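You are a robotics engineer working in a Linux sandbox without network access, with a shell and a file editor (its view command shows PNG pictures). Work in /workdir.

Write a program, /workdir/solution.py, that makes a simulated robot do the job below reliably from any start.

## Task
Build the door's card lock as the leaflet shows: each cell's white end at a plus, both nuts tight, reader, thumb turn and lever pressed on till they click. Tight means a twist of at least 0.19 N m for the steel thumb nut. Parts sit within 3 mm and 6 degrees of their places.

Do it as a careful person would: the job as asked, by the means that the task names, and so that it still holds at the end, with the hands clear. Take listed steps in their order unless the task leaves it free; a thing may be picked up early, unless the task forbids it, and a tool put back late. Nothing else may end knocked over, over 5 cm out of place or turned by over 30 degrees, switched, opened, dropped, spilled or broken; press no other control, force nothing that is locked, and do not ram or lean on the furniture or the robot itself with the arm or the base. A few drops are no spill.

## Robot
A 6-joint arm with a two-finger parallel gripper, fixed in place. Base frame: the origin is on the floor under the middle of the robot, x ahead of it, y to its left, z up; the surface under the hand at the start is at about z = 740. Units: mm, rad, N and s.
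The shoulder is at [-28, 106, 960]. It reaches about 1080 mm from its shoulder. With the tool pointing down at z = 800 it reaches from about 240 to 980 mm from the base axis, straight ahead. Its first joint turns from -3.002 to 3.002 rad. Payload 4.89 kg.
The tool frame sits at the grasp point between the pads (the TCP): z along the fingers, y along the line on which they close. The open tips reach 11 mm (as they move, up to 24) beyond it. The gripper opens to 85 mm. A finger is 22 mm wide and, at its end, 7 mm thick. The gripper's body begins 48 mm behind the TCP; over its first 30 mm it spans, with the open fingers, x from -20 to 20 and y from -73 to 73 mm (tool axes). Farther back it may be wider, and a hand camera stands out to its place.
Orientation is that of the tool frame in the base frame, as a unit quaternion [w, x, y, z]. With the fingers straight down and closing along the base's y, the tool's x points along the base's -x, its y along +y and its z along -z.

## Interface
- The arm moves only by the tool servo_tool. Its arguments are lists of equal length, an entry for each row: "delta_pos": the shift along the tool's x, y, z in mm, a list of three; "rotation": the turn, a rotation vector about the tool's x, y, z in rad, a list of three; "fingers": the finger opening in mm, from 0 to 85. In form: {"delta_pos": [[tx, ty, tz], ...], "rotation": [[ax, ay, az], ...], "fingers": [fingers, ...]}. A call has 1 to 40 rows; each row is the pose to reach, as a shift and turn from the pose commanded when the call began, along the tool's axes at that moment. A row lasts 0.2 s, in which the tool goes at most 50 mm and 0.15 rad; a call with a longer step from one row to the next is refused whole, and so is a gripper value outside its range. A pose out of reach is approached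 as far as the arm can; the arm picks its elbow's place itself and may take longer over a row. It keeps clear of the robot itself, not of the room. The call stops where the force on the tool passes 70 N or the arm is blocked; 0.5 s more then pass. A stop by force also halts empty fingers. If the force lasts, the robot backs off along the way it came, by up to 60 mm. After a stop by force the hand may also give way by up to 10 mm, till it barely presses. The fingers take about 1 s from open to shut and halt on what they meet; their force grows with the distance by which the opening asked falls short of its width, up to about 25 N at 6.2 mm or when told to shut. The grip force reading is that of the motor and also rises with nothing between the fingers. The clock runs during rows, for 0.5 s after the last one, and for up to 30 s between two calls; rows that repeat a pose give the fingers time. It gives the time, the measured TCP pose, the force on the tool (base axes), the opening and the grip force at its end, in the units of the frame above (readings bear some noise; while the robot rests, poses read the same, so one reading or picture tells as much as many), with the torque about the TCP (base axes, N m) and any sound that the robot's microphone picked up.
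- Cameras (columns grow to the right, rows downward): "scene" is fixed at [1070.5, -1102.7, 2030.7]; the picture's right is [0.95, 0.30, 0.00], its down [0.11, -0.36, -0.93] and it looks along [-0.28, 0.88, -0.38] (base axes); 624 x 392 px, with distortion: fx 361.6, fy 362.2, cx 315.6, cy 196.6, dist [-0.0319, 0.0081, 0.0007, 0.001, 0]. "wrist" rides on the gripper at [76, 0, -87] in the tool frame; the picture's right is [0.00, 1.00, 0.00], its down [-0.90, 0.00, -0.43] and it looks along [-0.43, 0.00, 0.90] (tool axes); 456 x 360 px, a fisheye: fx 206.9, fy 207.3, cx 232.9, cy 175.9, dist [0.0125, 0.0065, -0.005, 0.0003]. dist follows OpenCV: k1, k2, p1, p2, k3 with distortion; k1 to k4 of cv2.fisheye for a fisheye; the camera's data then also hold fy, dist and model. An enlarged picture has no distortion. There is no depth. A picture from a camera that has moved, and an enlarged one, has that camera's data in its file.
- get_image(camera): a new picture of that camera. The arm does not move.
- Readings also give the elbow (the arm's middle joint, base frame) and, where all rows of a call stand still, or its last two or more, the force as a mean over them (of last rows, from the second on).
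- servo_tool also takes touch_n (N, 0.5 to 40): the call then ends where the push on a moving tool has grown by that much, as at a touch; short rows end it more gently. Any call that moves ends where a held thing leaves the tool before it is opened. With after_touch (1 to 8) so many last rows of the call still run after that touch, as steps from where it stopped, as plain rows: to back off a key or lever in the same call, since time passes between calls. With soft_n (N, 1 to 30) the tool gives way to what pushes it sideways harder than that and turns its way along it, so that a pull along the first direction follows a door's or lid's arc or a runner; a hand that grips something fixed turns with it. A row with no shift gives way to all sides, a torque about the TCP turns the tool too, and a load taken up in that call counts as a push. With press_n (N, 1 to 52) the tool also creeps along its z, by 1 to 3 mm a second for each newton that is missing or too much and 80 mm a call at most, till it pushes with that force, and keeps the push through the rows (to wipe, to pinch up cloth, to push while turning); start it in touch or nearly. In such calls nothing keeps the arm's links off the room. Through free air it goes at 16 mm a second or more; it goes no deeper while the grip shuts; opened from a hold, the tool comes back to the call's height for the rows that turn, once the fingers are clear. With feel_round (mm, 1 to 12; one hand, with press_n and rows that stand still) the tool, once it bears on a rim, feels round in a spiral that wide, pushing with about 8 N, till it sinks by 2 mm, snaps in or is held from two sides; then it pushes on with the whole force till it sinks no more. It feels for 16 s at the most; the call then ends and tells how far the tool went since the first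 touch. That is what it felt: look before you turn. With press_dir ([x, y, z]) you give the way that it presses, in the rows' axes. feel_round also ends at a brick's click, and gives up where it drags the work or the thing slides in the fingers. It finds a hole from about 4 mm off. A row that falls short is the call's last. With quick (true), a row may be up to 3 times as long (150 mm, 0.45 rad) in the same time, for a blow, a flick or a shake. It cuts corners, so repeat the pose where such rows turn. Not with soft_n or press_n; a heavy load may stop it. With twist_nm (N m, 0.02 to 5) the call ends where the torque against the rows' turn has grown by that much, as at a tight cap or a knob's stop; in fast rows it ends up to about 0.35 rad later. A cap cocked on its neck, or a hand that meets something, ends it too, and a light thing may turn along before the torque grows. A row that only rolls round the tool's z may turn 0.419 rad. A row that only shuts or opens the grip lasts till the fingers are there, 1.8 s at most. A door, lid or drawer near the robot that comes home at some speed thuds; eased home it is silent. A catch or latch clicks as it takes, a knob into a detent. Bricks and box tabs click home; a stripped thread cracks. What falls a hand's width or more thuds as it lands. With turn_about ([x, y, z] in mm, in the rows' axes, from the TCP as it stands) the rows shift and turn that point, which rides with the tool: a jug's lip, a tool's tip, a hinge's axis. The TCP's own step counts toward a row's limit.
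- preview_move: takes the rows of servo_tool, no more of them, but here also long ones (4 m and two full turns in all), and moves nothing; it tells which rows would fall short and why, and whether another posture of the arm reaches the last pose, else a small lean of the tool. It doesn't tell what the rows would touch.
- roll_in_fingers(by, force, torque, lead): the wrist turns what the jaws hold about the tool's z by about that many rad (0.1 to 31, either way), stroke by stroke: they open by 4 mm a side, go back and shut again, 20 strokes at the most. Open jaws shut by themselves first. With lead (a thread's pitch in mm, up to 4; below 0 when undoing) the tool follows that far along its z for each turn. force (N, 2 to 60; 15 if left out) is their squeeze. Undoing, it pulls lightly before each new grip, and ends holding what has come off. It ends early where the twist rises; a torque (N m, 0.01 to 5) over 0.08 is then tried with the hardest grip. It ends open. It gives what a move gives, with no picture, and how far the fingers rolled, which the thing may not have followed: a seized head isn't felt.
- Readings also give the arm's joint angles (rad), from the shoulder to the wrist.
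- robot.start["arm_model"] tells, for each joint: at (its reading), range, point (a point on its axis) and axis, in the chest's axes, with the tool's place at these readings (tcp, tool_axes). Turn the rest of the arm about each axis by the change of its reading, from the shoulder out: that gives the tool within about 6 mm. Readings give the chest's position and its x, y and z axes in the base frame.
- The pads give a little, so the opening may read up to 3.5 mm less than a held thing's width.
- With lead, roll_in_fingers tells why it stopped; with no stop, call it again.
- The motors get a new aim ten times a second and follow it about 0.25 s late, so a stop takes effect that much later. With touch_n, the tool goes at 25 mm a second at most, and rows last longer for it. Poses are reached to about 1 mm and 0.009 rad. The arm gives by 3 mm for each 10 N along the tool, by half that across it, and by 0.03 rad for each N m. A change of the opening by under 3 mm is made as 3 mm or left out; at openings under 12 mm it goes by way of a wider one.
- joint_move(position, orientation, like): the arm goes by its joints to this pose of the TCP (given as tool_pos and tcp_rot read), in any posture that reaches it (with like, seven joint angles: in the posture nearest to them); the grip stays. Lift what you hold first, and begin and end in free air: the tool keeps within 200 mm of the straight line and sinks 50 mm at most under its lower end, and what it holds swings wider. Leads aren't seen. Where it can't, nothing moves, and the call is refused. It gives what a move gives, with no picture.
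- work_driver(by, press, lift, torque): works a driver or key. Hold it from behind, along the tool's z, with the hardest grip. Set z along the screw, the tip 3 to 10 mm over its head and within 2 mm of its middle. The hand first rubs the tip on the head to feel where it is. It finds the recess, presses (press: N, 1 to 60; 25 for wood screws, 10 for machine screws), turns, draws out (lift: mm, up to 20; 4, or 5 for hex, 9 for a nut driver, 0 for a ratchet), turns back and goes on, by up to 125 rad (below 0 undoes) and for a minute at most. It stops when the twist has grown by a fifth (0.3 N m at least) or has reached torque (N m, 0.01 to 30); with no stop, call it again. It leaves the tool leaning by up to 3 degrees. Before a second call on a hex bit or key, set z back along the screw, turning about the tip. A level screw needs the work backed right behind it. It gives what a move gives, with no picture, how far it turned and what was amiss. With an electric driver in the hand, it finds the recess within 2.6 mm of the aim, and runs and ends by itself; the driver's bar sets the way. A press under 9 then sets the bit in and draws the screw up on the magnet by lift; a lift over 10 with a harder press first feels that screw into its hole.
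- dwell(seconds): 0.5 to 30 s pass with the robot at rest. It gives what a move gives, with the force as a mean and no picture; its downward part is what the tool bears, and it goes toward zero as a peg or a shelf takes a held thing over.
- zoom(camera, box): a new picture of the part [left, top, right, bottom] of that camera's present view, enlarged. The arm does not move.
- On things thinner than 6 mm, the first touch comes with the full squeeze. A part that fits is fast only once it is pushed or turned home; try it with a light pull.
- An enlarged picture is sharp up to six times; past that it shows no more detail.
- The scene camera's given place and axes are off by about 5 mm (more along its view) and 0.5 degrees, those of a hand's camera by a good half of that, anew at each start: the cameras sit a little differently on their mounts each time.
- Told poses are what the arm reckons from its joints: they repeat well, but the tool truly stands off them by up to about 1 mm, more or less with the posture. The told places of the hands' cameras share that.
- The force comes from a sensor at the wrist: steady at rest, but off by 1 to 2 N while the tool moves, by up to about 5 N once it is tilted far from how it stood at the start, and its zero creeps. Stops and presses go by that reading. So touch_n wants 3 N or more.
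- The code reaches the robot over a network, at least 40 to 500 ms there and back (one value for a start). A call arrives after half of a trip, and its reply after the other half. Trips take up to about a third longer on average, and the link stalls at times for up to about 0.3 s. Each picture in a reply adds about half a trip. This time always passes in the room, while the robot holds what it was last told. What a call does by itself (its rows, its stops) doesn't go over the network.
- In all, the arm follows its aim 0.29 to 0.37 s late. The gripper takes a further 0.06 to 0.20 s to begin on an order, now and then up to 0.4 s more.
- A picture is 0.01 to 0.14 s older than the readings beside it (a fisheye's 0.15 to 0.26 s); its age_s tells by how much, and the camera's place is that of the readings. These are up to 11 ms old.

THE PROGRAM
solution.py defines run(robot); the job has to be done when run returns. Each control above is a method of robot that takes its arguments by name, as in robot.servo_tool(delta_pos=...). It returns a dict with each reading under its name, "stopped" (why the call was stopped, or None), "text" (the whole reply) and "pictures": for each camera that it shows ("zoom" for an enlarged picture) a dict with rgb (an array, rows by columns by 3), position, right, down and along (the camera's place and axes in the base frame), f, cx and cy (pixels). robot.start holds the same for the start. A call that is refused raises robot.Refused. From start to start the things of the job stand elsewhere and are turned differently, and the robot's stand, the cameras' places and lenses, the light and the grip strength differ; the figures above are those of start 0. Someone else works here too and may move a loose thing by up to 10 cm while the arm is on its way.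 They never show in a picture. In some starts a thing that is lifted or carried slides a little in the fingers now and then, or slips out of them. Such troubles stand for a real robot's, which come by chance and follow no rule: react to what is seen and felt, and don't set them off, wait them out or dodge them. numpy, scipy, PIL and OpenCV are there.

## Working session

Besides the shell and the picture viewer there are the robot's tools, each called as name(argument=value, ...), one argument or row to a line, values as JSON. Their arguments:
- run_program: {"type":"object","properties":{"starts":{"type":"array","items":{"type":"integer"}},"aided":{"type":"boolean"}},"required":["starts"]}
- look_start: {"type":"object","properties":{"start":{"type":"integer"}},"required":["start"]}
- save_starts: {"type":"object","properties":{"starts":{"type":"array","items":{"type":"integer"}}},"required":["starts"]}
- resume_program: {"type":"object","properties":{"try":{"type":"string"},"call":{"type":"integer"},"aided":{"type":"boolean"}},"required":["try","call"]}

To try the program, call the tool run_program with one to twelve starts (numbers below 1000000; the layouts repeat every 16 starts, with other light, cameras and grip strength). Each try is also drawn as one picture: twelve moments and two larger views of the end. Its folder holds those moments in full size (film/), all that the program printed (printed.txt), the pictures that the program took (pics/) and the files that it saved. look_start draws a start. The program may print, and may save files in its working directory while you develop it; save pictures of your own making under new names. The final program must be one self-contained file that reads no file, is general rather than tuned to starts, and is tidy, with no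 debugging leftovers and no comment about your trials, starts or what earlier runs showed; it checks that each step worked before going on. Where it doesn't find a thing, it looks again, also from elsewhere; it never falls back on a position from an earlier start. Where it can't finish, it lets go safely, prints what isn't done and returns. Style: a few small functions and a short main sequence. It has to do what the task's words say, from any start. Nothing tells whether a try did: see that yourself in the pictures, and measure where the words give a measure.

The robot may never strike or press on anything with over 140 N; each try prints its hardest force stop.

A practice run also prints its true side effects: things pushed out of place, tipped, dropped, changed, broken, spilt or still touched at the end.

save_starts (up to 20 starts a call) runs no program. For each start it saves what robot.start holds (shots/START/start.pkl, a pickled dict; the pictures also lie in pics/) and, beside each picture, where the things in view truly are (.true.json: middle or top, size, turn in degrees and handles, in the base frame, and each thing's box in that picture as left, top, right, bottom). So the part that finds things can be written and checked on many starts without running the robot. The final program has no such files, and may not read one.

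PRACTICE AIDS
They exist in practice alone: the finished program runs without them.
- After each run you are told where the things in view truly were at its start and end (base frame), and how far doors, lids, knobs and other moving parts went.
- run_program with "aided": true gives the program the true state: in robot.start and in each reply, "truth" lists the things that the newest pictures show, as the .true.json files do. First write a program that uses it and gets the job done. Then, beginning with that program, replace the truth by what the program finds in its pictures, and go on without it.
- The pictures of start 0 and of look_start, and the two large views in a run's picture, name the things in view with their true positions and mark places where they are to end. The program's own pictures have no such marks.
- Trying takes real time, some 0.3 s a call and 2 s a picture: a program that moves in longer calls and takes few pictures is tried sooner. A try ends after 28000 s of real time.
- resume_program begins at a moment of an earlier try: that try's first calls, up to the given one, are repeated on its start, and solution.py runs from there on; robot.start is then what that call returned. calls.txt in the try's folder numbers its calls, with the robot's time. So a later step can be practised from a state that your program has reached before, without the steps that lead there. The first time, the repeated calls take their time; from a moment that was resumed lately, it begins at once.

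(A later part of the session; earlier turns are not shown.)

```bash
cd /workdir && cat dev/p5.py
```

```text
# ---------------------------------------------------------------- picking

STEEPEST = 1.1  # the most that the hand leans


@dataclass
class Grasp:
    cost: float
    tool: np.ndarray  # the tool's pose in the thing's frame
    width: float
    rest: np.ndarray  # the thing's pose, as it is let go, in the frame of its seat
    gape: float = 0   # how much wider the thing is between the pads before it swings into line
    droop: float = 0  # how far it may swing down, being held off its middle


def closings(kind, direction):
    """The hand pointing down and closing along a direction of a thing, in all the ways round that are alike."""
    ways = np.lcm(kind.symmetry, 2)
    return [spin(2 * PI * way / ways) @ pose(turn=direction) @ DOWN for way in range(ways)]


@lru_cache
def fitting_grasps(kind):
    """The ways to hold a kind of thing from above."""
    grasps = []
    for rank, (direction, width, tips, side) in enumerate(kind.grips):
        for hand, lean, higher in product(closings(kind, direction), (0, 0.12, -0.12, 0.24, -0.24), (0, 1.5)):
            corner = side - 7 * lean / 0.24
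            tool = (pose(z=tips + higher + (11 - abs(corner)) * abs(np.sin(lean))) @ hand
                    @ pose(turn=(0, lean, 0)) @ pose(-corner, 0, -tip_reach(width)))
            cost = 0.3 * rank + 10 * abs(lean) + 4 * (higher + max(0, tips - kind.grips[0][2]))
            grasps.append(Grasp(cost, tool, width, np.eye(4)))
    return grasps


def resting(kind, tool, width):
    """The most upright pose in which a hand can put a thing on the table; from there it tips into its seat."""
    axis = unit(np.cross(UP, tool[:3, 2]) + 1e-6 * tool[:3, 1])
    for tilt in np.arange(max(0, lean_of(tool) - STEEPEST + 0.01), PI, 0.1):
        T = pose(turn=tilt * axis)
        pivot = kind.points[apply(T, kind.points)[:, 2].argmin()]
        T = pose(*pivot * [1, 1, 0] - apply(T, pivot)) @ T
        if apply(T @ tool, hand_points(width + 5, 12))[:, 2].min() > 0:
            break
    return T


def pinching_grasps(thing, to_table, skew=0):
    """The ways to take a thing from any side that it shows; those that let it be put down upright are cheapest.

    With a skew the hand stands turned by that much, and the thing swings into line as the fingers shut.
    """
    kind, grasps = thing.kind, []
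    for direction, width, point in kind.pinches:
        gape = round(width / np.cos(skew) - width + 30 * abs(np.tan(skew)))
        for hand, lean in product(closings(kind, direction), np.arange(-PI, PI, PI / 24)) if width + gape < 80 else ():
            hand = pose(*point, skew * thing.pose[2, :3]) @ hand @ pose(turn=(0, lean, 0))
            for bite, corner in product((0, 1.5, 3, 7), (0, 8.5, -8.5)) if handy(thing.pose @ hand) else ():
                tool = hand @ pose(corner, 0, bite - tip_reach(width))
                rest = resting(kind, tool, width) if to_table else np.eye(4)
                cost = 12 * norm(turn_of(rest)) + 3 * lean_of(thing.pose @ tool) + 2 * lean_of(rest @ tool)
                cost += abs(corner) / 6 + 8 / (1 + bite) + abs(skew) * width / 4 + norm(point[:2]) / 4
                grasps.append(Grasp(cost, tool, width, rest, gape, min(35, 2.5 * norm(point[:2]))))
    return grasps


def handy(tool):
    return lean_of(tool) < STEEPEST and abs(tool[2, 1]) < 0.6


def way_out(tool):
    """The steepest way along the pads."""
    return unit(UP - tool[2, 1] * tool[:3, 1])


def room(bench, thing, T, grasp):
    """How far the hand, shut or slightly open, stays from all else when the thing is at T; -1 where it cannot be."""
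    arm, tool, hand = bench.arm, T @ grasp.tool, hand_points(grasp.width + grasp.gape + 5, 3)
    if not (handy(tool) and arm.reaches(tool) and arm.reaches(raised(tool, 100))):
        return -1
    points, joints = apply(tool, np.vstack([hand, hand_points(grasp.width, 3)])), arm.posture(tool)[2]
    if points[:, 2].min() < bench.table + 0.4 or (bench.ground(joints, 60) > joints[:, 2]).any():
        return -1
    if thing.kind.shape.escape(apply(grasp.tool, hand), way_out(tool) @ T[:3, :3]).any():
        return -1
    return bench.clearance(points, thing)


def unseen(bench, thing, tool):
    """The share of a thing that others hide from the camera as the hand comes down on it."""
    eye = (raised(tool, 25) @ bench.arm.mount)[:3, 3]
    return bench.solids(thing.middle, 80, thing).hides(apply(thing.pose, thing.kind.points), eye).mean()


def choose_grasp(bench, thing, grasps, seats):
    """The best grasp that has room both where the thing lies and at one of the seats, and that seat."""
    least, best = np.inf, None
    for grasp in sorted(grasps, key=lambda g: g.cost):
        if grasp.cost + 1 > least:
            break
        tool, here = thing.pose @ grasp.tool, room(bench, thing, thing.pose, grasp)
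        if here < 0.5:
            continue
        snags = sum(norm((tool - other) * [15, 15, 15, 1]) < 5 for other in bench.snags)
        picking = grasp.cost + max(0, 6 - here) + 4 * unseen(bench, thing, tool) + 10 * snags
        for seat in seats if picking < least else ():
            rolls = [abs(bench.arm.posture(T)[1]) for T in (tool, seat @ grasp.rest @ grasp.tool)]
            cost = picking + 0.1 * sum(rolls) + max(0, max(rolls) - 2.5)
            if cost < least:
                there = room(bench, thing, raised(seat @ grasp.rest, 4.5), grasp)
                if there > 1.2 and cost + 3 * max(0, 2.4 - there) < least:
                    least, best = cost + 3 * max(0, 2.4 - there), (grasp, seat)
    return best


def grip(bench, thing, grasp, views):
    """Comes down on a thing, looks at it once more on the way, and grips it."""
    arm, kind, goal = bench.arm, thing.kind, thing.pose @ grasp.tool
    arm.opening = min(85, round(grasp.width + grasp.gape + np.clip(2 + 2 * room(bench, thing, thing.pose, grasp), 5, 9)))
    depth = apply(thing.pose, kind.points)[:, 2].max() - apply(goal, hand_points(arm.opening, 12))[:, 2].min()
    way = way_out(goal) / way_out(goal)[2]
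    log("grasp", inv(grasp.tool)[:3, 3], "width", grasp.width, "lean", lean_of(goal), "then", lean_of(grasp.rest @ grasp.tool), "rest", norm(turn_of(grasp.rest)), "cost", grasp.cost, "open", arm.opening)
    bench.snags.append(goal)
    bench.travel(pose(*(depth + 15) * way) @ goal)
    view = arm.look(thing.middle, 2 * kind.radius + 25)
    T = bench.refit(thing, thing.pose, views + [view]).pose
    seen = fit(kind.shape + bench.solids(thing.middle, 80, thing).moved(inv(T)), T, [view], (0.3,) * 3 + (0.003,) * 3, 0)
    log("pregrasp", kind.name, seen.support, (inv(thing.pose) @ T)[:3, 3], "z", T[2, 3] - bench.table, "tilt", np.degrees(np.arccos(T[2, 2].clip(-1, 1))))
    if seen.support < 0.4 * (1 - unseen(bench, thing, goal)):
        raise Trouble(f"the {kind.name} is not where it was")
    thing.pose, goal = T, T @ grasp.tool
    goal = raised(goal, max(0, bench.table + 0.4 - apply(goal, hand_points(grasp.width, 12))[:, 2].min()))
    arm.move(pose(*(depth + 7) * way) @ goal)
    if arm.feel(goal[:3, 3] - arm.aim[:3, 3], 5) and arm.tool[2, 3] > goal[2, 3] + 1.5:
        raise Trouble(f"the fingers met something beside the {kind.name}")
    width = arm.grip(0)
    log("   grip", width, grasp.width, arm.state["force"], (inv(goal) @ arm.tool)[:3, 3])
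    if not grasp.width - 4 < width < grasp.width + grasp.gape + 2:
        raise Trouble(f"the {kind.name} is not in the fingers")
    bench.snags.pop()
    bench.held, bench.in_hand = thing, inv(arm.tool) @ T
    bench.in_hand[1, 3] = inv(grasp.tool)[1, 3]


def check_hold(bench):
    """Measures how the held thing sits in the fingers, in which it may have slid or turned; gives the picture."""
    arm, kind = bench.arm, bench.held.kind
    middle = apply(arm.tool @ bench.in_hand, kind.middle)
    view = arm.look(middle, 2 * kind.radius + 30)
    around = bench.solids(middle, 80, bench.held).moved(inv(view.tool))

    def fitted(in_hand, slack, reach, doubt=0):
        found = fit(kind.shape.moved(in_hand) + around, view.tool, [view], slack, reach)
        return Fit(found.sure - doubt, found.support, inv(view.tool) @ found.pose @ in_hand, found.mount)

    best = fitted(bench.in_hand, (0.3, 0.5, 0.2, 0.01, 0.005, 0.03), 2)
    log("   hold", best.support, best.sure, (best.pose @ inv(bench.in_hand))[:3, 3], np.degrees(turn_of(best.pose @ inv(bench.in_hand))), arm.state["grip_width"])
    if best.sure < 0.62 or norm((best.pose @ inv(bench.in_hand))[:3, 3]) > 1:
        down = -view.tool[2, :3] * [1, 0, 1]
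        slides = [pose(*far * down) @ bench.in_hand for far in np.arange(0, kind.height / 3 + 4, 2)]
        slid = max(fitted(T, (0.4, 0.5, 1, 0.01, 0.01, 0.03), 2, 0.12) for T in slides)
        turned = max(fitted(tipped((0, 0, 17), (0, turn, 0)) @ T, (3, 0.5, 3, 0.03, 0.1, 0.05), 5, 0.22)
                     for T in slides[::3] for turn in ((0,) if kind is CELL else (0, 0.3, -0.3, 0.6, -0.6)))
        log("   slid?", *[(round(f.sure, 2).item(), (f.pose - bench.in_hand)[:3, 3], np.degrees(turn_of(f.pose @ inv(bench.in_hand)))) for f in (slid, turned)], "TAKEN" * bool(max(slid, turned) > best))
        best = max(best, slid, turned)
    if best.support < 0.3:
        raise Trouble(f"the {kind.name} is not seen in the fingers")
    bench.in_hand = best.pose
    return view


# ---------------------------------------------------------------- placing

@dataclass(eq=False)
class Step:
    kind: Kind
    at: np.ndarray        # the seat in the host's frame
    entry: float          # how far over its seat the part first meets its place
    rest: float           # how far over its seat it may be let go
    finish: callable = None
    host: Kind = DOOR
    nudges: tuple = ()    # for parts that tip or wedge when the hand feels round: shifts to try in turn instead


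def drift(bench, view, hidden_by, host=DOOR):
    """The small shift that takes the host, or the door with all that is on it, to where a picture shows it."""
    door = bench.door.pose
    lock = joined([(t.kind.shape if host in (DOOR, t.kind) else t.kind.shape.bulk()).moved(t.pose)
                   for t in bench.things if t.fitted] + [hidden_by.bulk()]).moved(inv(door))
    best = fit(lock, door, [view], (1, 1, 0.4, 0.001, 0.001, 0.003), 2)
    log("   drift", best.support, (inv(door) @ best.pose)[:3, 3], np.degrees(turn_of(inv(door) @ best.pose)[2]))
    return best.pose @ inv(door) if best.support > 0.4 else np.eye(4)


def height_over(kind, T, seat):
    """How far the highest side of a thing stands over its seat."""
    return (apply(T, kind.points) - apply(seat, kind.points))[:, 2].max()


def sits(thing, seat, height):
    """Whether a thing is at its seat and no more than a height over it."""
    miss = inv(seat) @ thing.pose
    turned = thing.kind.symmetry < 12 and abs(heading(miss)) > 0.09
    return norm(miss[:2, 3]) < 2.5 and not turned and height_over(thing.kind, thing.pose, seat) < height


def lift(bench):
    """Draws the held thing straight up, clear of where it stood."""
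    bench.arm.move(max(raised(bench.arm.aim, 20), bench.route()[0], key=lambda T: T[2, 3]), speed=15)


def lower(bench, step, goal, firmly):
    """Feels down towards the goal; a part that is stopped short is wiggled, or firmly pressed round, to find its hole."""
    arm, stopped_at = bench.arm, np.inf

    def miss():
        log.miss(inv(goal) @ arm.tool @ bench.in_hand, arm)
        return (arm.tool @ bench.in_hand - goal)[:3, 3]

    arm.feel(-(miss()[2] + 1) * UP, 4, 1.5)
    for _ in range(2):
        if not step.rest < miss()[2] < stopped_at - 1.5 or norm(miss()[:2]) > 3.5:
            break
        stopped_at = miss()[2]
        if firmly:
            log("   feel round")
            arm.servo([arm.aim] * 3, press_n=9, feel_round=2.5, press_dir=(-arm.tool[2, :3]).tolist())
        else:
            log("   wiggle")
            arm.wiggle()
        arm.feel(-(miss()[2] + 1) * UP, 4, 1.5)
    log.miss(inv(goal) @ arm.tool @ bench.in_hand, arm)


def insert(bench, step, seat):
    """Carries the held thing over its seat and lowers it in, aiming by the camera."""
    arm, kind = bench.arm, step.kind
    hover, as_gripped = step.entry + 3 + kind.height / 25, bench.in_hand

    def check():
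        view = check_hold(bench)
        grasp = Grasp(0, inv(bench.in_hand), round(arm.state["grip_width"]), np.eye(4))
        if norm(turn_of(as_gripped @ grasp.tool)) > 0.15 and room(bench, bench.held, raised(seat, 4.5), grasp) < 1:
            raise Trouble(f"the {kind.name} has turned in the fingers")
        return view

    def aim():
        view = check()
        return drift(bench, view, kind.shape.moved(view.tool @ bench.in_hand), step.host) @ seat

    lift(bench)
    check()
    bench.travel(raised(seat, step.entry + 10 + kind.height / 3) @ inv(bench.in_hand))
    goal = aim()
    for attempt, nudge in enumerate(step.nudges or [(0, 0)] * 5):
        arm.settle(raised(goal @ pose(*nudge), hover) @ inv(bench.in_hand), bench.in_hand[:3, 3])
        lower(bench, step, goal, firmly=attempt and not step.nudges)
        goal = aim()
        log("   height", height_over(kind, arm.tool @ bench.in_hand, goal))
        if height_over(kind, arm.tool @ bench.in_hand, goal) < step.rest + 0.8:
            return
        arm.move(raised(arm.aim, max(3, hover - (arm.tool @ bench.in_hand - goal)[2, 3])), speed=10)
    raise Trouble(f"the {kind.name} does not go into its place")


def release(bench):
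    arm, thing = bench.arm, bench.held
    thing.pose, bench.held = arm.tool @ bench.in_hand, None
    arm.grip(arm.state["grip_width"] + 6)
    arm.move(raised(arm.aim, 45), speed=25)


def seated(bench, thing, seat, view=None, leeway=1.5):
    """Looks whether a thing sits in its seat; in doubt, also from the sides."""
    arm, kind = bench.arm, thing.kind
    middle, size = apply(seat, kind.middle), 2 * kind.radius + 60
    shape, views = kind.shape + bench.solids(middle, 100, thing).moved(inv(seat)), []
    for way in (None, 0.5, 2.6, 4.7):
        if way:
            view = bench.look_down(middle, max(190, size), size, aside=apply(spin(heading(seat) + way), [90, 0, 0]))
        view = view or arm.look(middle, size)
        view.camera = inv(drift(bench, view, kind.shape.moved(seat))) @ view.camera
        views.append(view)
        slack = (1, 1, 2, 0.002 if kind is CELL else 0.05, 0.05, 0.05)
        best = max(fit(shape, seat @ spin(yaw), views, slack, 3) for yaw in ((0, 0.17, -0.17) if kind is NUT else (0,)))
        if way:
            level = fit(shape, seat, views, (0.7, 0.7, 0.3, 0.003, 0.003, 0.03))
            best = level if level.sure > best.sure - 0.03 else best
        miss = inv(seat) @ best.pose
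        unclear = best.support < 0.35 + 0.4 / len(views) or kind is CELL and whiter_ahead(seat, views) < 0.2
        thing.pose, thing.astray = best.pose, unclear
        log("   verify", kind.name, best.support, miss[:3, 3], np.degrees(turn_of(miss)), height_over(kind, thing.pose, seat), whiter_ahead(seat, views) if kind is CELL else "")
        if not unclear and sits(thing, seat, leeway + 0.1 * len(views) + kind.radius / 200):
            thing.pose = seat @ pose(*miss[:2, 3]) @ spin(heading(miss))
            return True
    print(f"{kind.name}: it does not sit in its place")
    log("TROUBLE not seated", kind.name, "call", bench.arm.robot.calls)
    return False
```

```bash
cd /workdir && cat dev/p6.py
```

```text
def set_down(bench, grasp, seat):
    """Puts the held thing on the table."""
    arm, thing = bench.arm, bench.held
    lift(bench)
    hover = 8 + thing.kind.height / 4 + grasp.droop
    bench.travel(raised(seat @ grasp.rest, hover) @ grasp.tool, grasp.droop)
    arm.feel(-(hover + 5) * UP, 4, 1.5)
    release(bench)
    thing.pose, thing.astray = seat, True


def tighten(bench, nut):
    """Screws a nut down its stud until the twist at the wrist is well over what counts as tight."""
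    arm = bench.arm
    tool = tool_pose(nut.pose[:3, 3] + (4 + tip_reach(26)) * UP, yaw_and_lean(arm.tool)[0])
    arm.opening, stopped = 38.0, None
    bench.travel(raised(tool, 15))
    arm.settle(tool, (0, 0, 0))
    for _ in range(6):
        stopped = arm.call("roll_in_fingers", by=31, force=15, torque=NUT_TWIST, lead=1)
        log("   rolled", (tool - arm.tool)[:3, 3], arm.state["text"].split("fingers rolled")[-1].replace("\n", " "))
        if stopped or tool[2, 3] - arm.tool[2, 3] > 8:
            break
    arm.grip(40)
    arm.move(raised(arm.aim, 45), speed=25)
    if "torque asked" not in (stopped or ""):
        raise Trouble("the nut does not come tight")


def press_home(bench, thing):
    """Presses on a part's top with the shut fingertips, ever harder, until it clicks."""
    arm = bench.arm
    if not arm.clicked:
        top = apply(thing.pose, [0, 0, thing.kind.height]) + tip_reach(0) * UP
        arm.grip(0)
        bench.travel(tool_pose(top + 12 * UP, yaw_and_lean(arm.tool)[0]))
        if not arm.feel(-18 * UP, 4, 1.5) or arm.tool[2, 3] > top[2] + 4:
            raise Trouble(f"the {thing.kind.name} does not stand on its place")
        log("   top", arm.tool[2, 3] - top[2])
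        for force in (14, 22, 30, 36):
            if not arm.clicked:
                arm.feel(-(force / 3 + 5) * UP, np.clip(force - arm.state["force"][2], 4, force), 0.7)
                log("   pressed", force, arm.clicked, arm.tool[2, 3] - top[2], arm.state["force"])
        arm.move(raised(arm.aim, 40), speed=25)
        arm.grip(70)
    if not arm.clicked:
        raise Trouble(f"the {thing.kind.name} does not click")


# ---------------------------------------------------------------- the job

NUT_TWIST = 0.3
INSIDE = [
    Step(LONG, pose(LEVER_AT, 0, -30), 30, 5),
    Step(SHORT, pose(TURN_AT, 0, -30), 30, 5),
    Step(MOTOR, pose(MOTOR_AT, 0, -6.8), 7, 3),
    Step(CASSETTE, pose(LEVER_AT), 45, 5),
    Step(HOLDER, pose(HOLDER_AT, 0, -6.8), 7, 4.5, nudges=((0, 0), (0, 0), (0.5, 0.3), (-0.5, -0.3))),
    Step(BOARD, pose(BOARD_AT, 0, 3.2), 8, 3),
    *[Step(CELL, pose(u, 0, 3.1) @ spin(side * PI / 2), 7, 4.5, host=HOLDER,
           nudges=((0.4, 0), (0.4, 0), (1.3, 0), (-0.5, 0))) for u, side in zip(SLOTS, PLUS_SIDE)],
]
OUTSIDE = [
    Step(COVER, pose(z=-10), 29, 4),
    *[Step(NUT, pose(u, 0, 19), 13, 9, tighten) for u in STUDS],
    Step(BUSH, pose(LEVER_AT, 0, 19), 26, 5),
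    Step(READER, pose(HOLDER_AT, 0, 16), 3, 2.1, press_home),
    Step(TURN, pose(TURN_AT, 0, 19), 13, 4, press_home),
    Step(LEVER, pose(LEVER_AT, 0, 27), 18, 4, press_home),
]


def seats_of(bench, step):
    host = next(t for t in bench.things if t.kind is step.host)
    return [host.pose @ step.at @ spin(2 * PI * k / step.kind.symmetry) for k in range(step.kind.symmetry)]


def grasp_to_fit(bench, thing, seats):
    """A grasp and a seat for a part as it lies, if there are any. Tall parts can be fitted with a leaning hand."""
    kind = thing.kind
    choice = choose_grasp(bench, thing, fitting_grasps(kind), seats)
    for _ in range(1 + kind.reversible if kind.stand else 0):
        choice = choice or choose_grasp(bench, thing, pinching_grasps(thing, False), seats)
        if kind.reversible and not choice:
            thing.pose = thing.pose @ tipped(kind.middle, OVER)
    return choice


def grasp_to_shift(bench, thing):
    """A grasp for a part as it lies, and a free place to put it, if there are any."""
    places, skews = bench.free_places(thing), (0, 0.18, -0.18, 0.33, -0.33)
    choices = (choose_grasp(bench, thing, pinching_grasps(thing, True, skew), places) for skew in skews)
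    return next(filter(None, choices), None)


def handiest(bench, step):
    """The loose part of a step's kind that is easiest to take."""
    def cost(thing):
        choice = grasp_to_fit(bench, thing, seats_of(bench, step))
        return choice[0].cost if choice else 1e3
    things = bench.loose(step.kind)
    return min(things, key=cost) if len(things) > 1 else things[0]


def pressing_grasps(bench, thing, lean, nearer):
    """The ways to rest the shut fingertips on a thing, leaning outward, a share of its radius this side of its middle."""
    outward = unit((thing.middle - bench.arm.AXIS) * [1, 1, 0])
    spot = bench.level(apply(thing.pose, thing.kind.points.mean(0)) - nearer * thing.kind.radius * outward, 0)[:3, 3]
    for yaw in np.arange(0, 2 * PI, PI / 8):
        tool = tool_pose((0, 0, 0), yaw, lean * np.cross(outward, UP))
        points = apply(tool, hand_points(0, 3))
        tool = pose(*spot - points[points[:, 2] < points[:, 2].min() + 2].mean(0)) @ tool
        height = thing.kind.shape.escape(apply(inv(thing.pose) @ tool, hand_points(5, 3)), thing.pose[2, :3]).max()
        if height > 1:
            yield Grasp(0, inv(thing.pose) @ raised(tool, height + 0.5), 0, np.eye(4))


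def way_to_the_open(bench, thing):
    """A short shift along the table that takes a thing away from all else and, given the choice, to the door's front."""
    points, front = apply(thing.pose, thing.kind.points), apply(bench.door.pose, [0, -150, 0])

    def cost(way):
        gaps = bench.gaps(points + way, thing).items()
        crowding = sum((30 - gap) ** 2 * (3 if t.fitted else 1) for t, gap in gaps if gap < 30)
        return crowding + 4 * norm(thing.middle + way - front)

    turns = np.arange(0, 2 * PI, PI / 8) + CHANCE.uniform(0, PI / 8)
    return min((apply(spin(turn), [35, 0, 0]) for turn in turns), key=cost)


def drag(bench, thing):
    """Draws a part that the fingers cannot get round some way into the open, with their shut tips on its top."""
    arm, way = bench.arm, way_to_the_open(bench, thing)

    def clearance(grasp):
        return min(room(bench, thing, T, grasp) for T in (thing.pose, pose(*way) @ thing.pose))

    for lean, nearer in product((0, 0.3, 0.6, 0.75, 0.9), (0, 0.3, 0.55)):
        grasp = max(pressing_grasps(bench, thing, lean, nearer), key=clearance, default=None)
        if grasp and clearance(grasp) > 0:
            break
    else:
        raise Trouble(f"there is no way to take the {thing.kind.name}")
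    log("DRAG", thing.kind.name, way @ bench.door.pose[:3, :3], clearance(grasp), lean, nearer)
    arm.grip(0)
    bench.travel(raised(thing.pose @ grasp.tool, 12))
    if arm.feel(-28 * UP, 4, 1.5):
        rows = [pose(*share * way) @ arm.aim for share in np.linspace(0, 1, 15)]
        arm.servo(rows, press_n=10, press_dir=(-arm.tool[2, :3]).tolist())
        thing.pose = pose(*way) @ thing.pose
    thing.astray = True
    arm.move(raised(arm.aim, 45), speed=25)
    arm.grip(60)


def shift(bench, thing, views):
    """Moves a part that lies awkwardly to a free place, and turns it upright as far as the hand can."""
    choice = grasp_to_shift(bench, thing)
    if not choice:
        return drag(bench, thing)
    log("SHIFT", thing.kind.name, apply(inv(bench.door.pose), choice[1][:3, 3]))
    grip(bench, thing, choice[0], views)
    set_down(bench, *choice)


def advance(bench, step, thing):
    """Does what a part needs next, as it is found: shifts it, or fits it. Tells whether it then sits in its place."""
    views, seats = bench.locate(thing), seats_of(bench, step)
    seat = next((seat for seat in seats if sits(thing, seat, step.rest)), None)
    if seat is not None and not step.finish and seated(bench, thing, seat):
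        return True
    if seat is None or not step.finish:
        choice = grasp_to_fit(bench, thing, seats)
        if not choice:
            shift(bench, thing, views)
            return False
        grasp, seat = choice
        grip(bench, thing, grasp, views)
        bench.arm.clicked = False
        insert(bench, step, seat)
        release(bench)
    if step.finish:
        step.finish(bench, thing)
    return seated(bench, thing, seat)


def clear_hand(bench):
    """After trouble: puts down what the hand still holds, opens it and lifts it clear."""
    arm, thing = bench.arm, bench.held
    if thing and arm.grip(0) > 2:
        tool, width = inv(bench.in_hand), round(arm.state["grip_width"])
        grasp = Grasp(0, tool, width, resting(thing.kind, tool, width))
        try:
            for seat in bench.free_places(thing):
                if room(bench, thing, raised(seat @ grasp.rest, 4.5), grasp) > 2:
                    return set_down(bench, grasp, seat)
        except Trouble as trouble:
            print(trouble)
        if arm.grip(0) > 2:
            arm.feel(-110 * UP, 4)
    if thing:
        thing.pose, bench.held = bench.level(apply(arm.tool @ bench.in_hand, thing.kind.middle), 0), None
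    arm.grip(min(85, max(arm.opening, arm.state["grip_width"] + 6)))
    arm.move(raised(arm.aim, 45), speed=25)


def do(bench, step):
    """Fits one part, looking and trying again after trouble."""
    thing, searches, troubled = handiest(bench, step), 0, False
    bench.arm.clicked = False
    for _ in range(14):
        try:
            if troubled:
                clear_hand(bench)
            troubled = False
            if advance(bench, step, thing):
                thing.fitted = step
                return log.after_step(bench, step)
        except Trouble as trouble:
            print(f"{step.kind.name}: {trouble}")
            log("TROUBLE", trouble, "call", bench.arm.robot.calls)
            log.after_trouble(bench, thing, trouble)
            thing.astray, troubled, searches = True, True, searches + isinstance(trouble, Lost)
        if searches == 3:
            break
    raise Trouble(f"the {step.kind.name} could not be fitted")


def undone(bench, steps):
    return [step for step in steps if not any(t.fitted is step for t in bench.things)]


def audit(bench, steps):
    """Looks again at the parts of these steps; one that has left its seat counts as loose again."""
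    door = bench.door.pose
    views = [bench.look_down(apply(door, [u, 0, 0]), 190, 150, aside=-70 * door[:3, 1])
             for u in (HOLDER_AT, 0, TURN_AT - 25)]
    for thing in [t for t in bench.things if t.fitted in steps]:
        seat = min(seats_of(bench, thing.fitted), key=lambda seat: norm(seat - thing.pose))
        if not seated(bench, thing, seat, nearest_views(views, thing.middle)[0], leeway=3):
            thing.fitted = None


def build(bench):
    """Fits the inner parts, makes sure of them before the cover hides them, and fits the outer parts."""
    for _ in range(3):
        for step in undone(bench, INSIDE):
            do(bench, step)
        audit(bench, INSIDE)
        if not undone(bench, INSIDE):
            break
    else:
        raise Trouble("the inner parts do not stay in their places")
    for step in undone(bench, OUTSIDE):
        do(bench, step)


def withdraw(bench):
    """Leaves the hand empty, open and well over the work."""
    try:
        if bench.held:
            clear_hand(bench)
        bench.arm.grip(min(85, max(bench.arm.opening, bench.arm.state["grip_width"] + 6)))
        bench.arm.move(raised(bench.arm.aim, 80), speed=25)
    except Trouble as trouble:
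        print(trouble)


def run(robot):
    bench = Bench(Arm(robot))
    try:
        bench.calibrate(bench.find_door())
        bench.survey()
        build(bench)
    except Trouble as trouble:
        print(f"Stopped: {trouble}.")
    withdraw(bench)
    missing = [step.kind.name for step in undone(bench, INSIDE + OUTSIDE)]
    print(f"Not fitted: {', '.join(missing)}." if missing else "The lock is built.")
```

```bash
cd /workdir && cat dev/p4.py
```

```text
# ---------------------------------------------------------------- the bench

@dataclass(eq=False)
class Thing:
    kind: Kind
    pose: np.ndarray = None
    fitted: object = None  # the step that put it on the door
    astray: bool = False   # it may lie anywhere and any way up

    @property
    def middle(self):
        return apply(self.pose, self.kind.middle)


def nearest_views(views, point):
    return sorted(views, key=lambda view: norm(view.pixels(apply(inv(view.camera), [point])) / view.rgb.shape[1::-1] - 0.5))


def whiter_ahead(T, views):
    """By how much a cell at T looks whiter at its x end, and greener at the other."""
    along, total = np.array([(x, y, 7) for x in (-21, -18, -15, 15, 18, 21) for y in (-2, 2)]), 0
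    for view in views:
        local = apply(inv(view.camera) @ T, along)
        if view.shows(local).all() and not view.cover.hides(apply(T, along), view.camera[:3, 3]).any():
            red, green, _ = np.log(view.rgb[tuple(np.int32(view.pixels(local).round()).T[::-1])] + 12).T
            total += (red - green) @ np.sign(along[:, 0]) / 6
    return total


class Bench:
    """Knows where the door and the parts are."""
    STOCK = {COVER: 1, READER: 1, HOLDER: 1, REST: 1, LEVER: 1, CASSETTE: 1,
             BOARD: 1, MOTOR: 1, BUSH: 1, NUT: 2, TURN: 1, CELL: 4}
    SIZE = (1040, 660)

    def __init__(self, arm):
        self.arm, self.things, self.door, self.wood = arm, [], None, None
        self.held, self.in_hand = None, None
        self.places, self.snags = [], []  # where parts lay at first; tool poses at which a grip went wrong

    @property
    def table(self):
        return self.door.pose[2, 3] - DOOR.stand

    def solids(self, point, within, *but):
        return joined(t.kind.shape.bulk().moved(t.pose) for t in self.things
                      if t not in but and norm(t.middle - point) < t.kind.radius + within)

    def gaps(self, points, but=None):
        """About how near the points come to each thing that is close to them."""
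        near = ((t, points[norm(points - t.middle, axis=1) < t.kind.radius + 30]) for t in self.things if t is not but)
        return {t: t.kind.shape.distance(apply(inv(t.pose), close)) for t, close in near if len(close)}

    def clearance(self, points, but=None):
        return min([30, *self.gaps(points, but).values()])

    def known(self, but):
        return [t for t in self.things if t is not but and not t.astray]

    def mask(self, thing, views):
        """Blanks out the known things in pictures, lest their edges are taken for this thing's."""
        for view in views:
            view.ignore(t for t in self.known(thing) if t.kind not in (NEIGHBOURS, *BEDS.get(thing.kind, ())))

    def level(self, point, height):
        """A frame with the door's axes, at a height over the table."""
        return pose(*point[:2], self.table + height) @ spin(heading(self.door.pose))

    def guesses(self, thing, views, frame, size, count):
        """Fits of an upright thing, the best first, where nothing else is known to lie."""
        found, kind = [], thing.kind
        free = [c for c in candidates(kind, views, frame, size, self.wood, 3 * count) if not self.taken(thing, c[1])]
        for score, guess in free[:count]:
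            near = nearest_views(views, apply(guess, kind.middle))
            for way in (0, PI) if kind is COVER else (0,):
                best = self.refit(thing, guess @ spin(way), near[:1 + (kind.radius > 60)])
                if not self.taken(thing, best.pose):
                    found.append((score + best.sure, best))
        return [best for _, best in sorted(found, key=lambda f: -f[0])]

    def taken(self, thing, T):
        """Whether something else fills that place."""
        column = apply(T, thing.kind.middle) + np.outer(np.arange(0, 30, 5), UP)
        return any(t.kind.shape.distance(apply(inv(t.pose), column)) < 0
                   for t in self.known(thing) if t.kind is not (RACK if thing.kind.stand else REST))

    def refit(self, thing, guess, views):
        """Fits a thing near a guess: flat where it stands upright with room round it, else at any height and tilt."""
        kind = thing.kind
        if kind is CELL and whiter_ahead(guess, views) < -0.17:
            guess = guess @ tipped(CELL.middle, (0, 0, PI))
        around = self.solids(apply(guess, kind.middle), kind.radius + 60, thing)
        foot = apply(guess, kind.points) * [1, 1, 0] + (self.table + 2) * UP
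        upright = guess[2, 2] > 0.998 and abs(guess[2, 3] - self.table - kind.stand) < 2
        if upright and (kind.stand or around.distance(foot) > -0.5):
            guess = pose(*guess[:2, 3], self.table + kind.stand) @ spin(heading(guess))
            slack = (5, 5, 0.3, 0.006, 0.006, 0.15)
        else:
            slack = (5, 5, 3, 0.002 if kind is CELL else 0.1, 0.1, 0.15)
        best = fit(kind.shape + around.moved(inv(guess)), guess, views, slack, np.clip(kind.radius / 6, 3, 12))
        best.pose = raised(best.pose, max(0, self.table - apply(best.pose, kind.points)[:, 2].min()))
        return best

    def find_door(self):
        arm = self.arm
        bearing = np.arctan2(*(arm.tool[:3, 3] - arm.AXIS)[1::-1])
        views = []
        for swing in 0.7 * np.array([0, -1, 0, 1, 2, 1, 0, -1, -2, -3]):
            ahead = pose(*arm.AXIS) @ spin(bearing + swing) @ pose(620, 0, TABLE + DOOR.stand)
            arm.move(arm.viewpoint(ahead[:3, 3], 400, bearing + swing))
            views.append(arm.look())
            self.wood = wood_colour(views)
            for score, guess in candidates(DOOR, views[-1:], ahead, (700, 1000), self.wood, 2):
                if score < 0.45 and len(views) < 4:
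                    break
                arm.move(arm.viewpoint(guess[:3, 3], 400))
                close = [arm.look(guess[:3, 3], 440)]
                guess = candidates(DOOR, close, guess, (120, 120), self.wood, 1)[0][1]
                best = max(fit(DOOR.shape, guess @ spin(way), close, (8, 8, 6, 0.005, 0.005, 0.05), 12) for way in (0, PI))
                log("door", swing, score, best.support, best.pose[:3, 3])
                if best.support > 0.6:
                    self.door = Thing(DOOR, pose(*best.pose[:3, 3]) @ spin(heading(best.pose)), True)
                    self.things.append(self.door)
                    return close
        raise Trouble("the door was not found")

    def calibrate(self, views):
        """Feels the height of the door's plate, then finds how the camera truly sits from views of the door."""
        arm, door = self.arm, self.door.pose
        facing = heading(door) + PI / 2
        spot = apply(door, [(LEVER_AT + TURN_AT) / 2, 0, tip_reach(0)])
        arm.opening = 0
        arm.move(tool_pose(spot + 100 * UP, facing), tool_pose(spot + 20 * UP, facing))
        if not arm.feel(-45 * UP, 4):
            raise Trouble("the door's plate was not felt")
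        door[2, 3] = arm.tool[2, 3] - tip_reach(0)
        arm.opening = 60
        arm.move(raised(arm.aim, 70))
        for u, distance, turn in ((110, 190, 0), (40, 190, 1.6), (0, 360, 1.6),
                                  (0, 360, -1.6), (-40, 190, -1.6), (-100, 190, 0)):
            arm.move(arm.viewpoint(apply(door, [u, 0, 0]), distance, facing + turn))
            views.append(arm.look(apply(door, [u, 0, 0]), 0.8 * distance))
        best = fit(DOOR.shape, door, views, (6, 6, 0.05, 0.001, 0.001, 0.02), 14, (3, 3, 6, 0.005, 0.005, 0.005))
        log("calib", best.support, best.pose[:3, 3], turn_of(best.pose), best.mount[:3, 3], 1000 * turn_of(best.mount))
        if best.support < 0.7:
            raise Trouble("the pictures of the door do not agree")
        self.door.pose, arm.mount_error = best.pose, best.mount

    def overview(self):
        facing = heading(self.door.pose) + PI / 2
        views = []
        for u, v in ((-390, -190), (-390, 100), (-150, 100), (90, 100), (330, 100), (330, -190), (90, -190), (-150, -190)):
            point = apply(self.door.pose, [u, v, -DOOR.stand])
            self.travel(self.arm.viewpoint(point, 430, facing))
            views.append(self.arm.look(point, 350))
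        return views

    def survey(self):
        """Finds the leaflet and all the parts."""
        middle, views = self.door.pose[:3, 3], self.overview()
        behind = self.level(apply(self.door.pose, [0, 160 + LEAFLET.middle[1], 0]), 0)
        self.things += [Thing(LEAFLET, f.pose) for f in self.guesses(Thing(LEAFLET), views, behind, (400, 180), 3)[:1]]
        self.things.append(Thing(NEIGHBOURS, self.level(middle, 0)))
        out_of_sight = self.door.pose @ pose(0, -150, -300)
        for kind, number in self.STOCK.items():
            self.mask(Thing(kind), views)
            found = self.guesses(Thing(kind), views, self.level(middle, kind.stand), self.SIZE, 2 * number + 5)
            for _ in range(number):
                thing = Thing(kind, out_of_sight, astray=True)
                found = [f for f in found if not self.taken(thing, f.pose)]
                if found:
                    log("survey", kind.name, found[0].sure, apply(inv(self.door.pose), found[0].pose[:3, 3]))
                    thing = Thing(kind, found[0].pose, astray=found.pop(0).sure < 0.4)
                self.things.append(thing)
            if kind is LEVER:
                self.things += [Thing(k, out_of_sight) for k in (RACK, LONG, SHORT)]
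                self.find_rack()
        self.places = [t.middle for t in self.known(None) if t.kind in self.STOCK]

    def find_rack(self):
        """The lever shows where the spindles' block stands, and so where the spindles are that were left in it."""
        lever, rack = self.loose(LEVER)[0], self.loose(RACK)[0]
        self.locate(lever)
        rack.pose = lever.pose @ pose(-ON_RACK[LEVER], 0, -LEVER.stand)
        for spindle in self.loose(LONG) + self.loose(SHORT):
            if not spindle.astray:
                spindle.pose = rack.pose @ pose(ON_RACK[spindle.kind], 0, spindle.kind.stand)
        return rack.pose

    def loose(self, kind):
        return [t for t in self.things if t.kind is kind and not t.fitted]

    def free_places(self, thing):
        """Poses for a thing on the table, between the places where things lay: within easy reach, with room all round."""
        spots = [(a + b) / 2 for a, b in product(self.places, repeat=2) if a[0] <= b[0]]
        spots = [spot for spot in spots if 380 < norm((spot - self.arm.AXIS)[:2]) < 780]
        foot = np.vstack([thing.kind.points, thing.kind.points / 2]) * [1, 1, 0] + 2 * UP
        ranked = []
        for spot in spots:
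            around = self.solids(spot, thing.kind.radius + 50, thing)
            for way in range(4):
                T = self.level(spot, 0) @ spin(way * PI / 2)
                gap = around.distance(apply(T, foot))
                if gap > 12:
                    ranked.append((norm(spot - thing.middle) - 12 * min(gap, 50), T))
        ranked.sort(key=lambda r: r[0])
        return [T @ spin(turn) for _, T in ranked[:24] for turn in ((0, PI / 4) if thing.kind.radius < 50 else (0,))]

    def ground(self, points, margin):
        """The height of whatever lies under each point, grown by a margin."""
        feet, heights = points * [1, 1, 0] + self.table * UP, np.full(len(points), float(margin))
        for t in self.things:
            near = np.flatnonzero(norm((points - t.middle)[:, :2], axis=1) < t.kind.radius + 2 * margin)
            if t is not self.held:
                tops = t.kind.shape.escape(apply(inv(t.pose), feet[near]), t.pose[2, :3], margin)
                heights[near] = np.maximum(heights[near], tops)
        return self.table + heights

    def in_the_open(self, point):
        return self.ground(point[None], 0)[0] < self.table + 130 and 300 < norm((point - self.arm.AXIS)[:2]) < 1120

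    def route(self, *goals, droop=0):
        """Poses that lead over the goals and clear everything; what the hand holds is kept low, with room to slide."""
        arm, path = self.arm, [self.arm.aim]
        points, pace, floor = hand_points(round(max(arm.opening, arm.state["grip_width"])), 7), 3, 45
        if self.held:
            kind = self.held.kind
            slid = apply(self.in_hand, kind.points) + [0, 0, kind.height / 4]
            points, pace, floor = np.vstack([points, apply(self.in_hand, kind.points), slid[::2]]), 2, 18
        for goal in goals:
            path += arm.line(path[-1], goal, 12)
        swept = np.vstack([apply(T, points) for T in path])
        lifts = (np.maximum(self.ground(swept, 12), self.table + floor) - swept[:, 2]).reshape(len(path), -1).max(1)
        heights = [T[2, 3] + (lift + droop if self.held else max(lift, 0)) for T, lift in zip(path, lifts)]
        stops = [0, *range(0, len(path), pace), len(path) - 1, len(path) - 1]
        return [raised(path[k], max(heights[max(0, k - pace):k + pace + 1]) - path[k][2, 3]) for k in stops]

    def travel(self, goal, droop=0):
        """Goes up, over and down; a part is taken round the front of the door where that keeps it lower."""
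        routes = [self.route(goal, droop=droop)]
        if self.held:
            across = apply(inv(self.door.pose) @ goal @ self.in_hand, self.held.kind.middle)[1]
            front = pose(*-(across + 70 + self.held.kind.radius) * self.door.pose[:3, 1]) @ goal
            routes += [self.route(front, goal, droop=droop)] if abs(across) < 60 and self.arm.reaches(front) else []
            routes.sort(key=lambda route: sum(((T @ self.in_hand)[2, 3] - self.table) ** 2 for T in route))
        self.arm.move(*routes[0], goal, speed=32 if self.held else 48)

    def look_down(self, point, distance, size, yaw=None, aside=0):
        """Takes a picture of a point from above, or from as near to that as there is room."""
        points, homeward = hand_points(self.arm.opening, 12), unit(self.arm.AXIS - point * [1, 1, 0])
        for retreat in (0, 50, 100, 160):
            for tool in self.arm.viewpoints(point + aside + retreat * homeward, distance, yaw):
                if self.clearance(apply(tool, points)) > 15:
                    self.travel(tool)
                    return self.arm.look(point, size)
        raise Trouble("there is no room to look from")

    def inspect(self, thing):
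        """Looks closely at the place where a thing stood upright; gives the pictures if it is still there."""
        kind, middle, views = thing.kind, thing.middle, []
        distance, size = max(260 + self.table - middle[2], 2 * kind.radius), 2 * kind.radius + 60
        for aside in (0, -90):
            views.append(self.look_down(middle, distance, size, aside=aside * self.door.pose[:3, 1]))
            self.mask(thing, views[-1:])
            best = self.refit(thing, thing.pose, views)
            log("inspect", kind.name, best.sure, best.support, (inv(thing.pose) @ best.pose)[:3, 3])
            if best.sure < 0.7:
                frame = self.level(middle, thing.pose[2, 3] - self.table)
                best = max([best] + self.guesses(thing, views[::-1], frame, (50, 50), 3)[:1])
                log("   again", best.sure, best.support, (inv(thing.pose) @ best.pose)[:3, 3])
            if best.sure > 0.55:
                thing.pose = best.pose
                return views

    def rate(self, thing, guess, views, depth):
        """Fits a thing freely. It is less sure as it sinks towards `depth` into the table or other things."""
        kind, centred = thing.kind, guess @ pose(*thing.kind.middle)
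        around = self.solids(centred[:3, 3], kind.radius + 60, thing)
        shape = kind.shape.moved(pose(*-kind.middle)) + around.moved(inv(centred))
        best = fit(shape, centred, views, (5, 5, 5, 0.2, 0.2, 0.2), np.clip(kind.radius / 4, 5, 12))
        best.pose = plainest(kind, best.pose @ pose(*-kind.middle))
        points = apply(best.pose, kind.points)
        in_hollow = joined(t.kind.hollows.moved(t.pose) for t in self.things).escape(points, UP, 2) > 0
        sunk = max(self.table - points[:, 2].min(), -around.distance(np.where(in_hollow[:, None], 1e3, points)))
        best.sure *= np.clip((depth - sunk) / 5, 0, 1)
        if kind is CELL:
            best.sure *= min(1, abs(whiter_ahead(best.pose, views)) / 0.2 / len(views))
        return best

    def hunches(self, thing, views, point, size, heights, count):
        """For each way that a thing may lie, its likeliest poses as (score, pose); known things are left aside."""
        self.mask(thing, views)
        for lie, in_lie in lies_of(thing.kind):
            found = [c for z in heights for c in candidates(lie, views, self.level(point, z), size, self.wood, count)]
            yield from ((score, T @ in_lie) for score, T in sorted(found, key=lambda c: -c[0])[:count + 1])

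    def leads(self, thing, views, point, size):
        """The places that are most worth a close look for a thing."""
        found, places = [], []
        for score, guess in self.hunches(thing, views, point, size, (0, DOOR.stand), 3 + len(views) // 2):
            best = self.rate(thing, guess, nearest_views(views, apply(guess, thing.kind.middle))[:1], 25)
            found.append((score + best.sure, apply(best.pose, thing.kind.middle)))
        for merit, place in sorted(found, key=lambda f: -f[0]):
            if merit > 0.8 and self.in_the_open(place) and all(norm((place - other)[:2]) > 30 for other in places):
                places.append(place)
        log("leads", [apply(inv(self.door.pose), p).round() for p in places[:5]])
        return places[:5]

    def examine(self, thing, point, hint, leeway=30):
        """Looks from three sides for a thing that lies near a point, any way up; gives the best fit and the pictures."""
        kind, turn = thing.kind, CHANCE.uniform(0, PI)
        distance, size = max(270, 2 * kind.radius), 2 * kind.radius + 80
        views = [self.look_down(point, distance, size, aside=apply(spin(turn + way), [65, 0, 0])) for way in (0, 2.1, 4.2)]

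        def merit(found):
            return (found.sure - 0.33) * len(kind.shape.seen_from((inv(found.pose) @ views[0].camera)[:3, 3]))

        guesses = [T for _, T in self.hunches(thing, views, point, (80, 80), range(0, 80, 10), 2)] + [hint]
        best = max((self.rate(thing, guess, views, 9) for guess in guesses), key=merit)
        for over in (OVER, (0, PI, 0), (0, 0, PI)):
            best = max(best, self.rate(thing, best.pose @ tipped(kind.middle, over), views, 9), key=merit)
        for _ in range(12):
            if 0.25 < best.sure < 0.75:
                shake = tipped(apply(best.pose, kind.middle), CHANCE.normal(0, (0.25, 0.25, 0.03)))
                best = max(best, self.rate(thing, raised(shake @ best.pose, CHANCE.normal(2, 4)), views, 9), key=merit)
        log("examine", kind.name, best.sure, apply(best.pose, kind.middle), "door", apply(inv(self.door.pose) @ best.pose, kind.middle), "tilt", np.degrees(np.arccos(best.pose[2, 2].clip(-1, 1))))
        middle = apply(best.pose, kind.middle)
        if best.sure > 0.45 and norm((middle - point)[:2]) > leeway:
            return self.examine(thing, middle, best.pose, 2 * leeway)
        return best, views

    def whereabouts(self, thing):
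        """Places to look for a thing: where it was, round that place, and then all over the bench."""
        place = np.r_[thing.middle[:2], max(thing.middle[2], self.table)]
        if thing.astray:
            yield place
        yield from self.leads(thing, [self.look_down(place, 420, 350)], place, (330, 330))[:3]
        if thing.kind in (LONG, SHORT):
            yield apply(self.find_rack(), thing.kind.middle + [ON_RACK[thing.kind], 0, thing.kind.stand])
        yield from self.leads(thing, self.overview(), self.door.pose[:3, 3], self.SIZE)

    def locate(self, thing):
        """Finds a loose thing, and gives pictures of it."""
        views, sightings = not thing.astray and self.inspect(thing), []
        if views:
            return views
        for place in self.whereabouts(thing):
            best, views = self.examine(thing, place, thing.pose)
            if best.sure > 0.45:
                sightings.append((best.sure - norm(place - thing.middle) / 2000, best, views))
            if best.sure > 0.6:
                sightings = sightings[-1:]
                break
        if not sightings:
            for other in self.things:
                other.astray |= other.kind in self.STOCK and not other.fitted
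            raise Lost(f"the {thing.kind.name} was not found")
        _, best, views = max(sightings, key=lambda s: s[0])
        thing.pose, thing.astray = self.refit(thing, best.pose, views).pose, False
        return views
```

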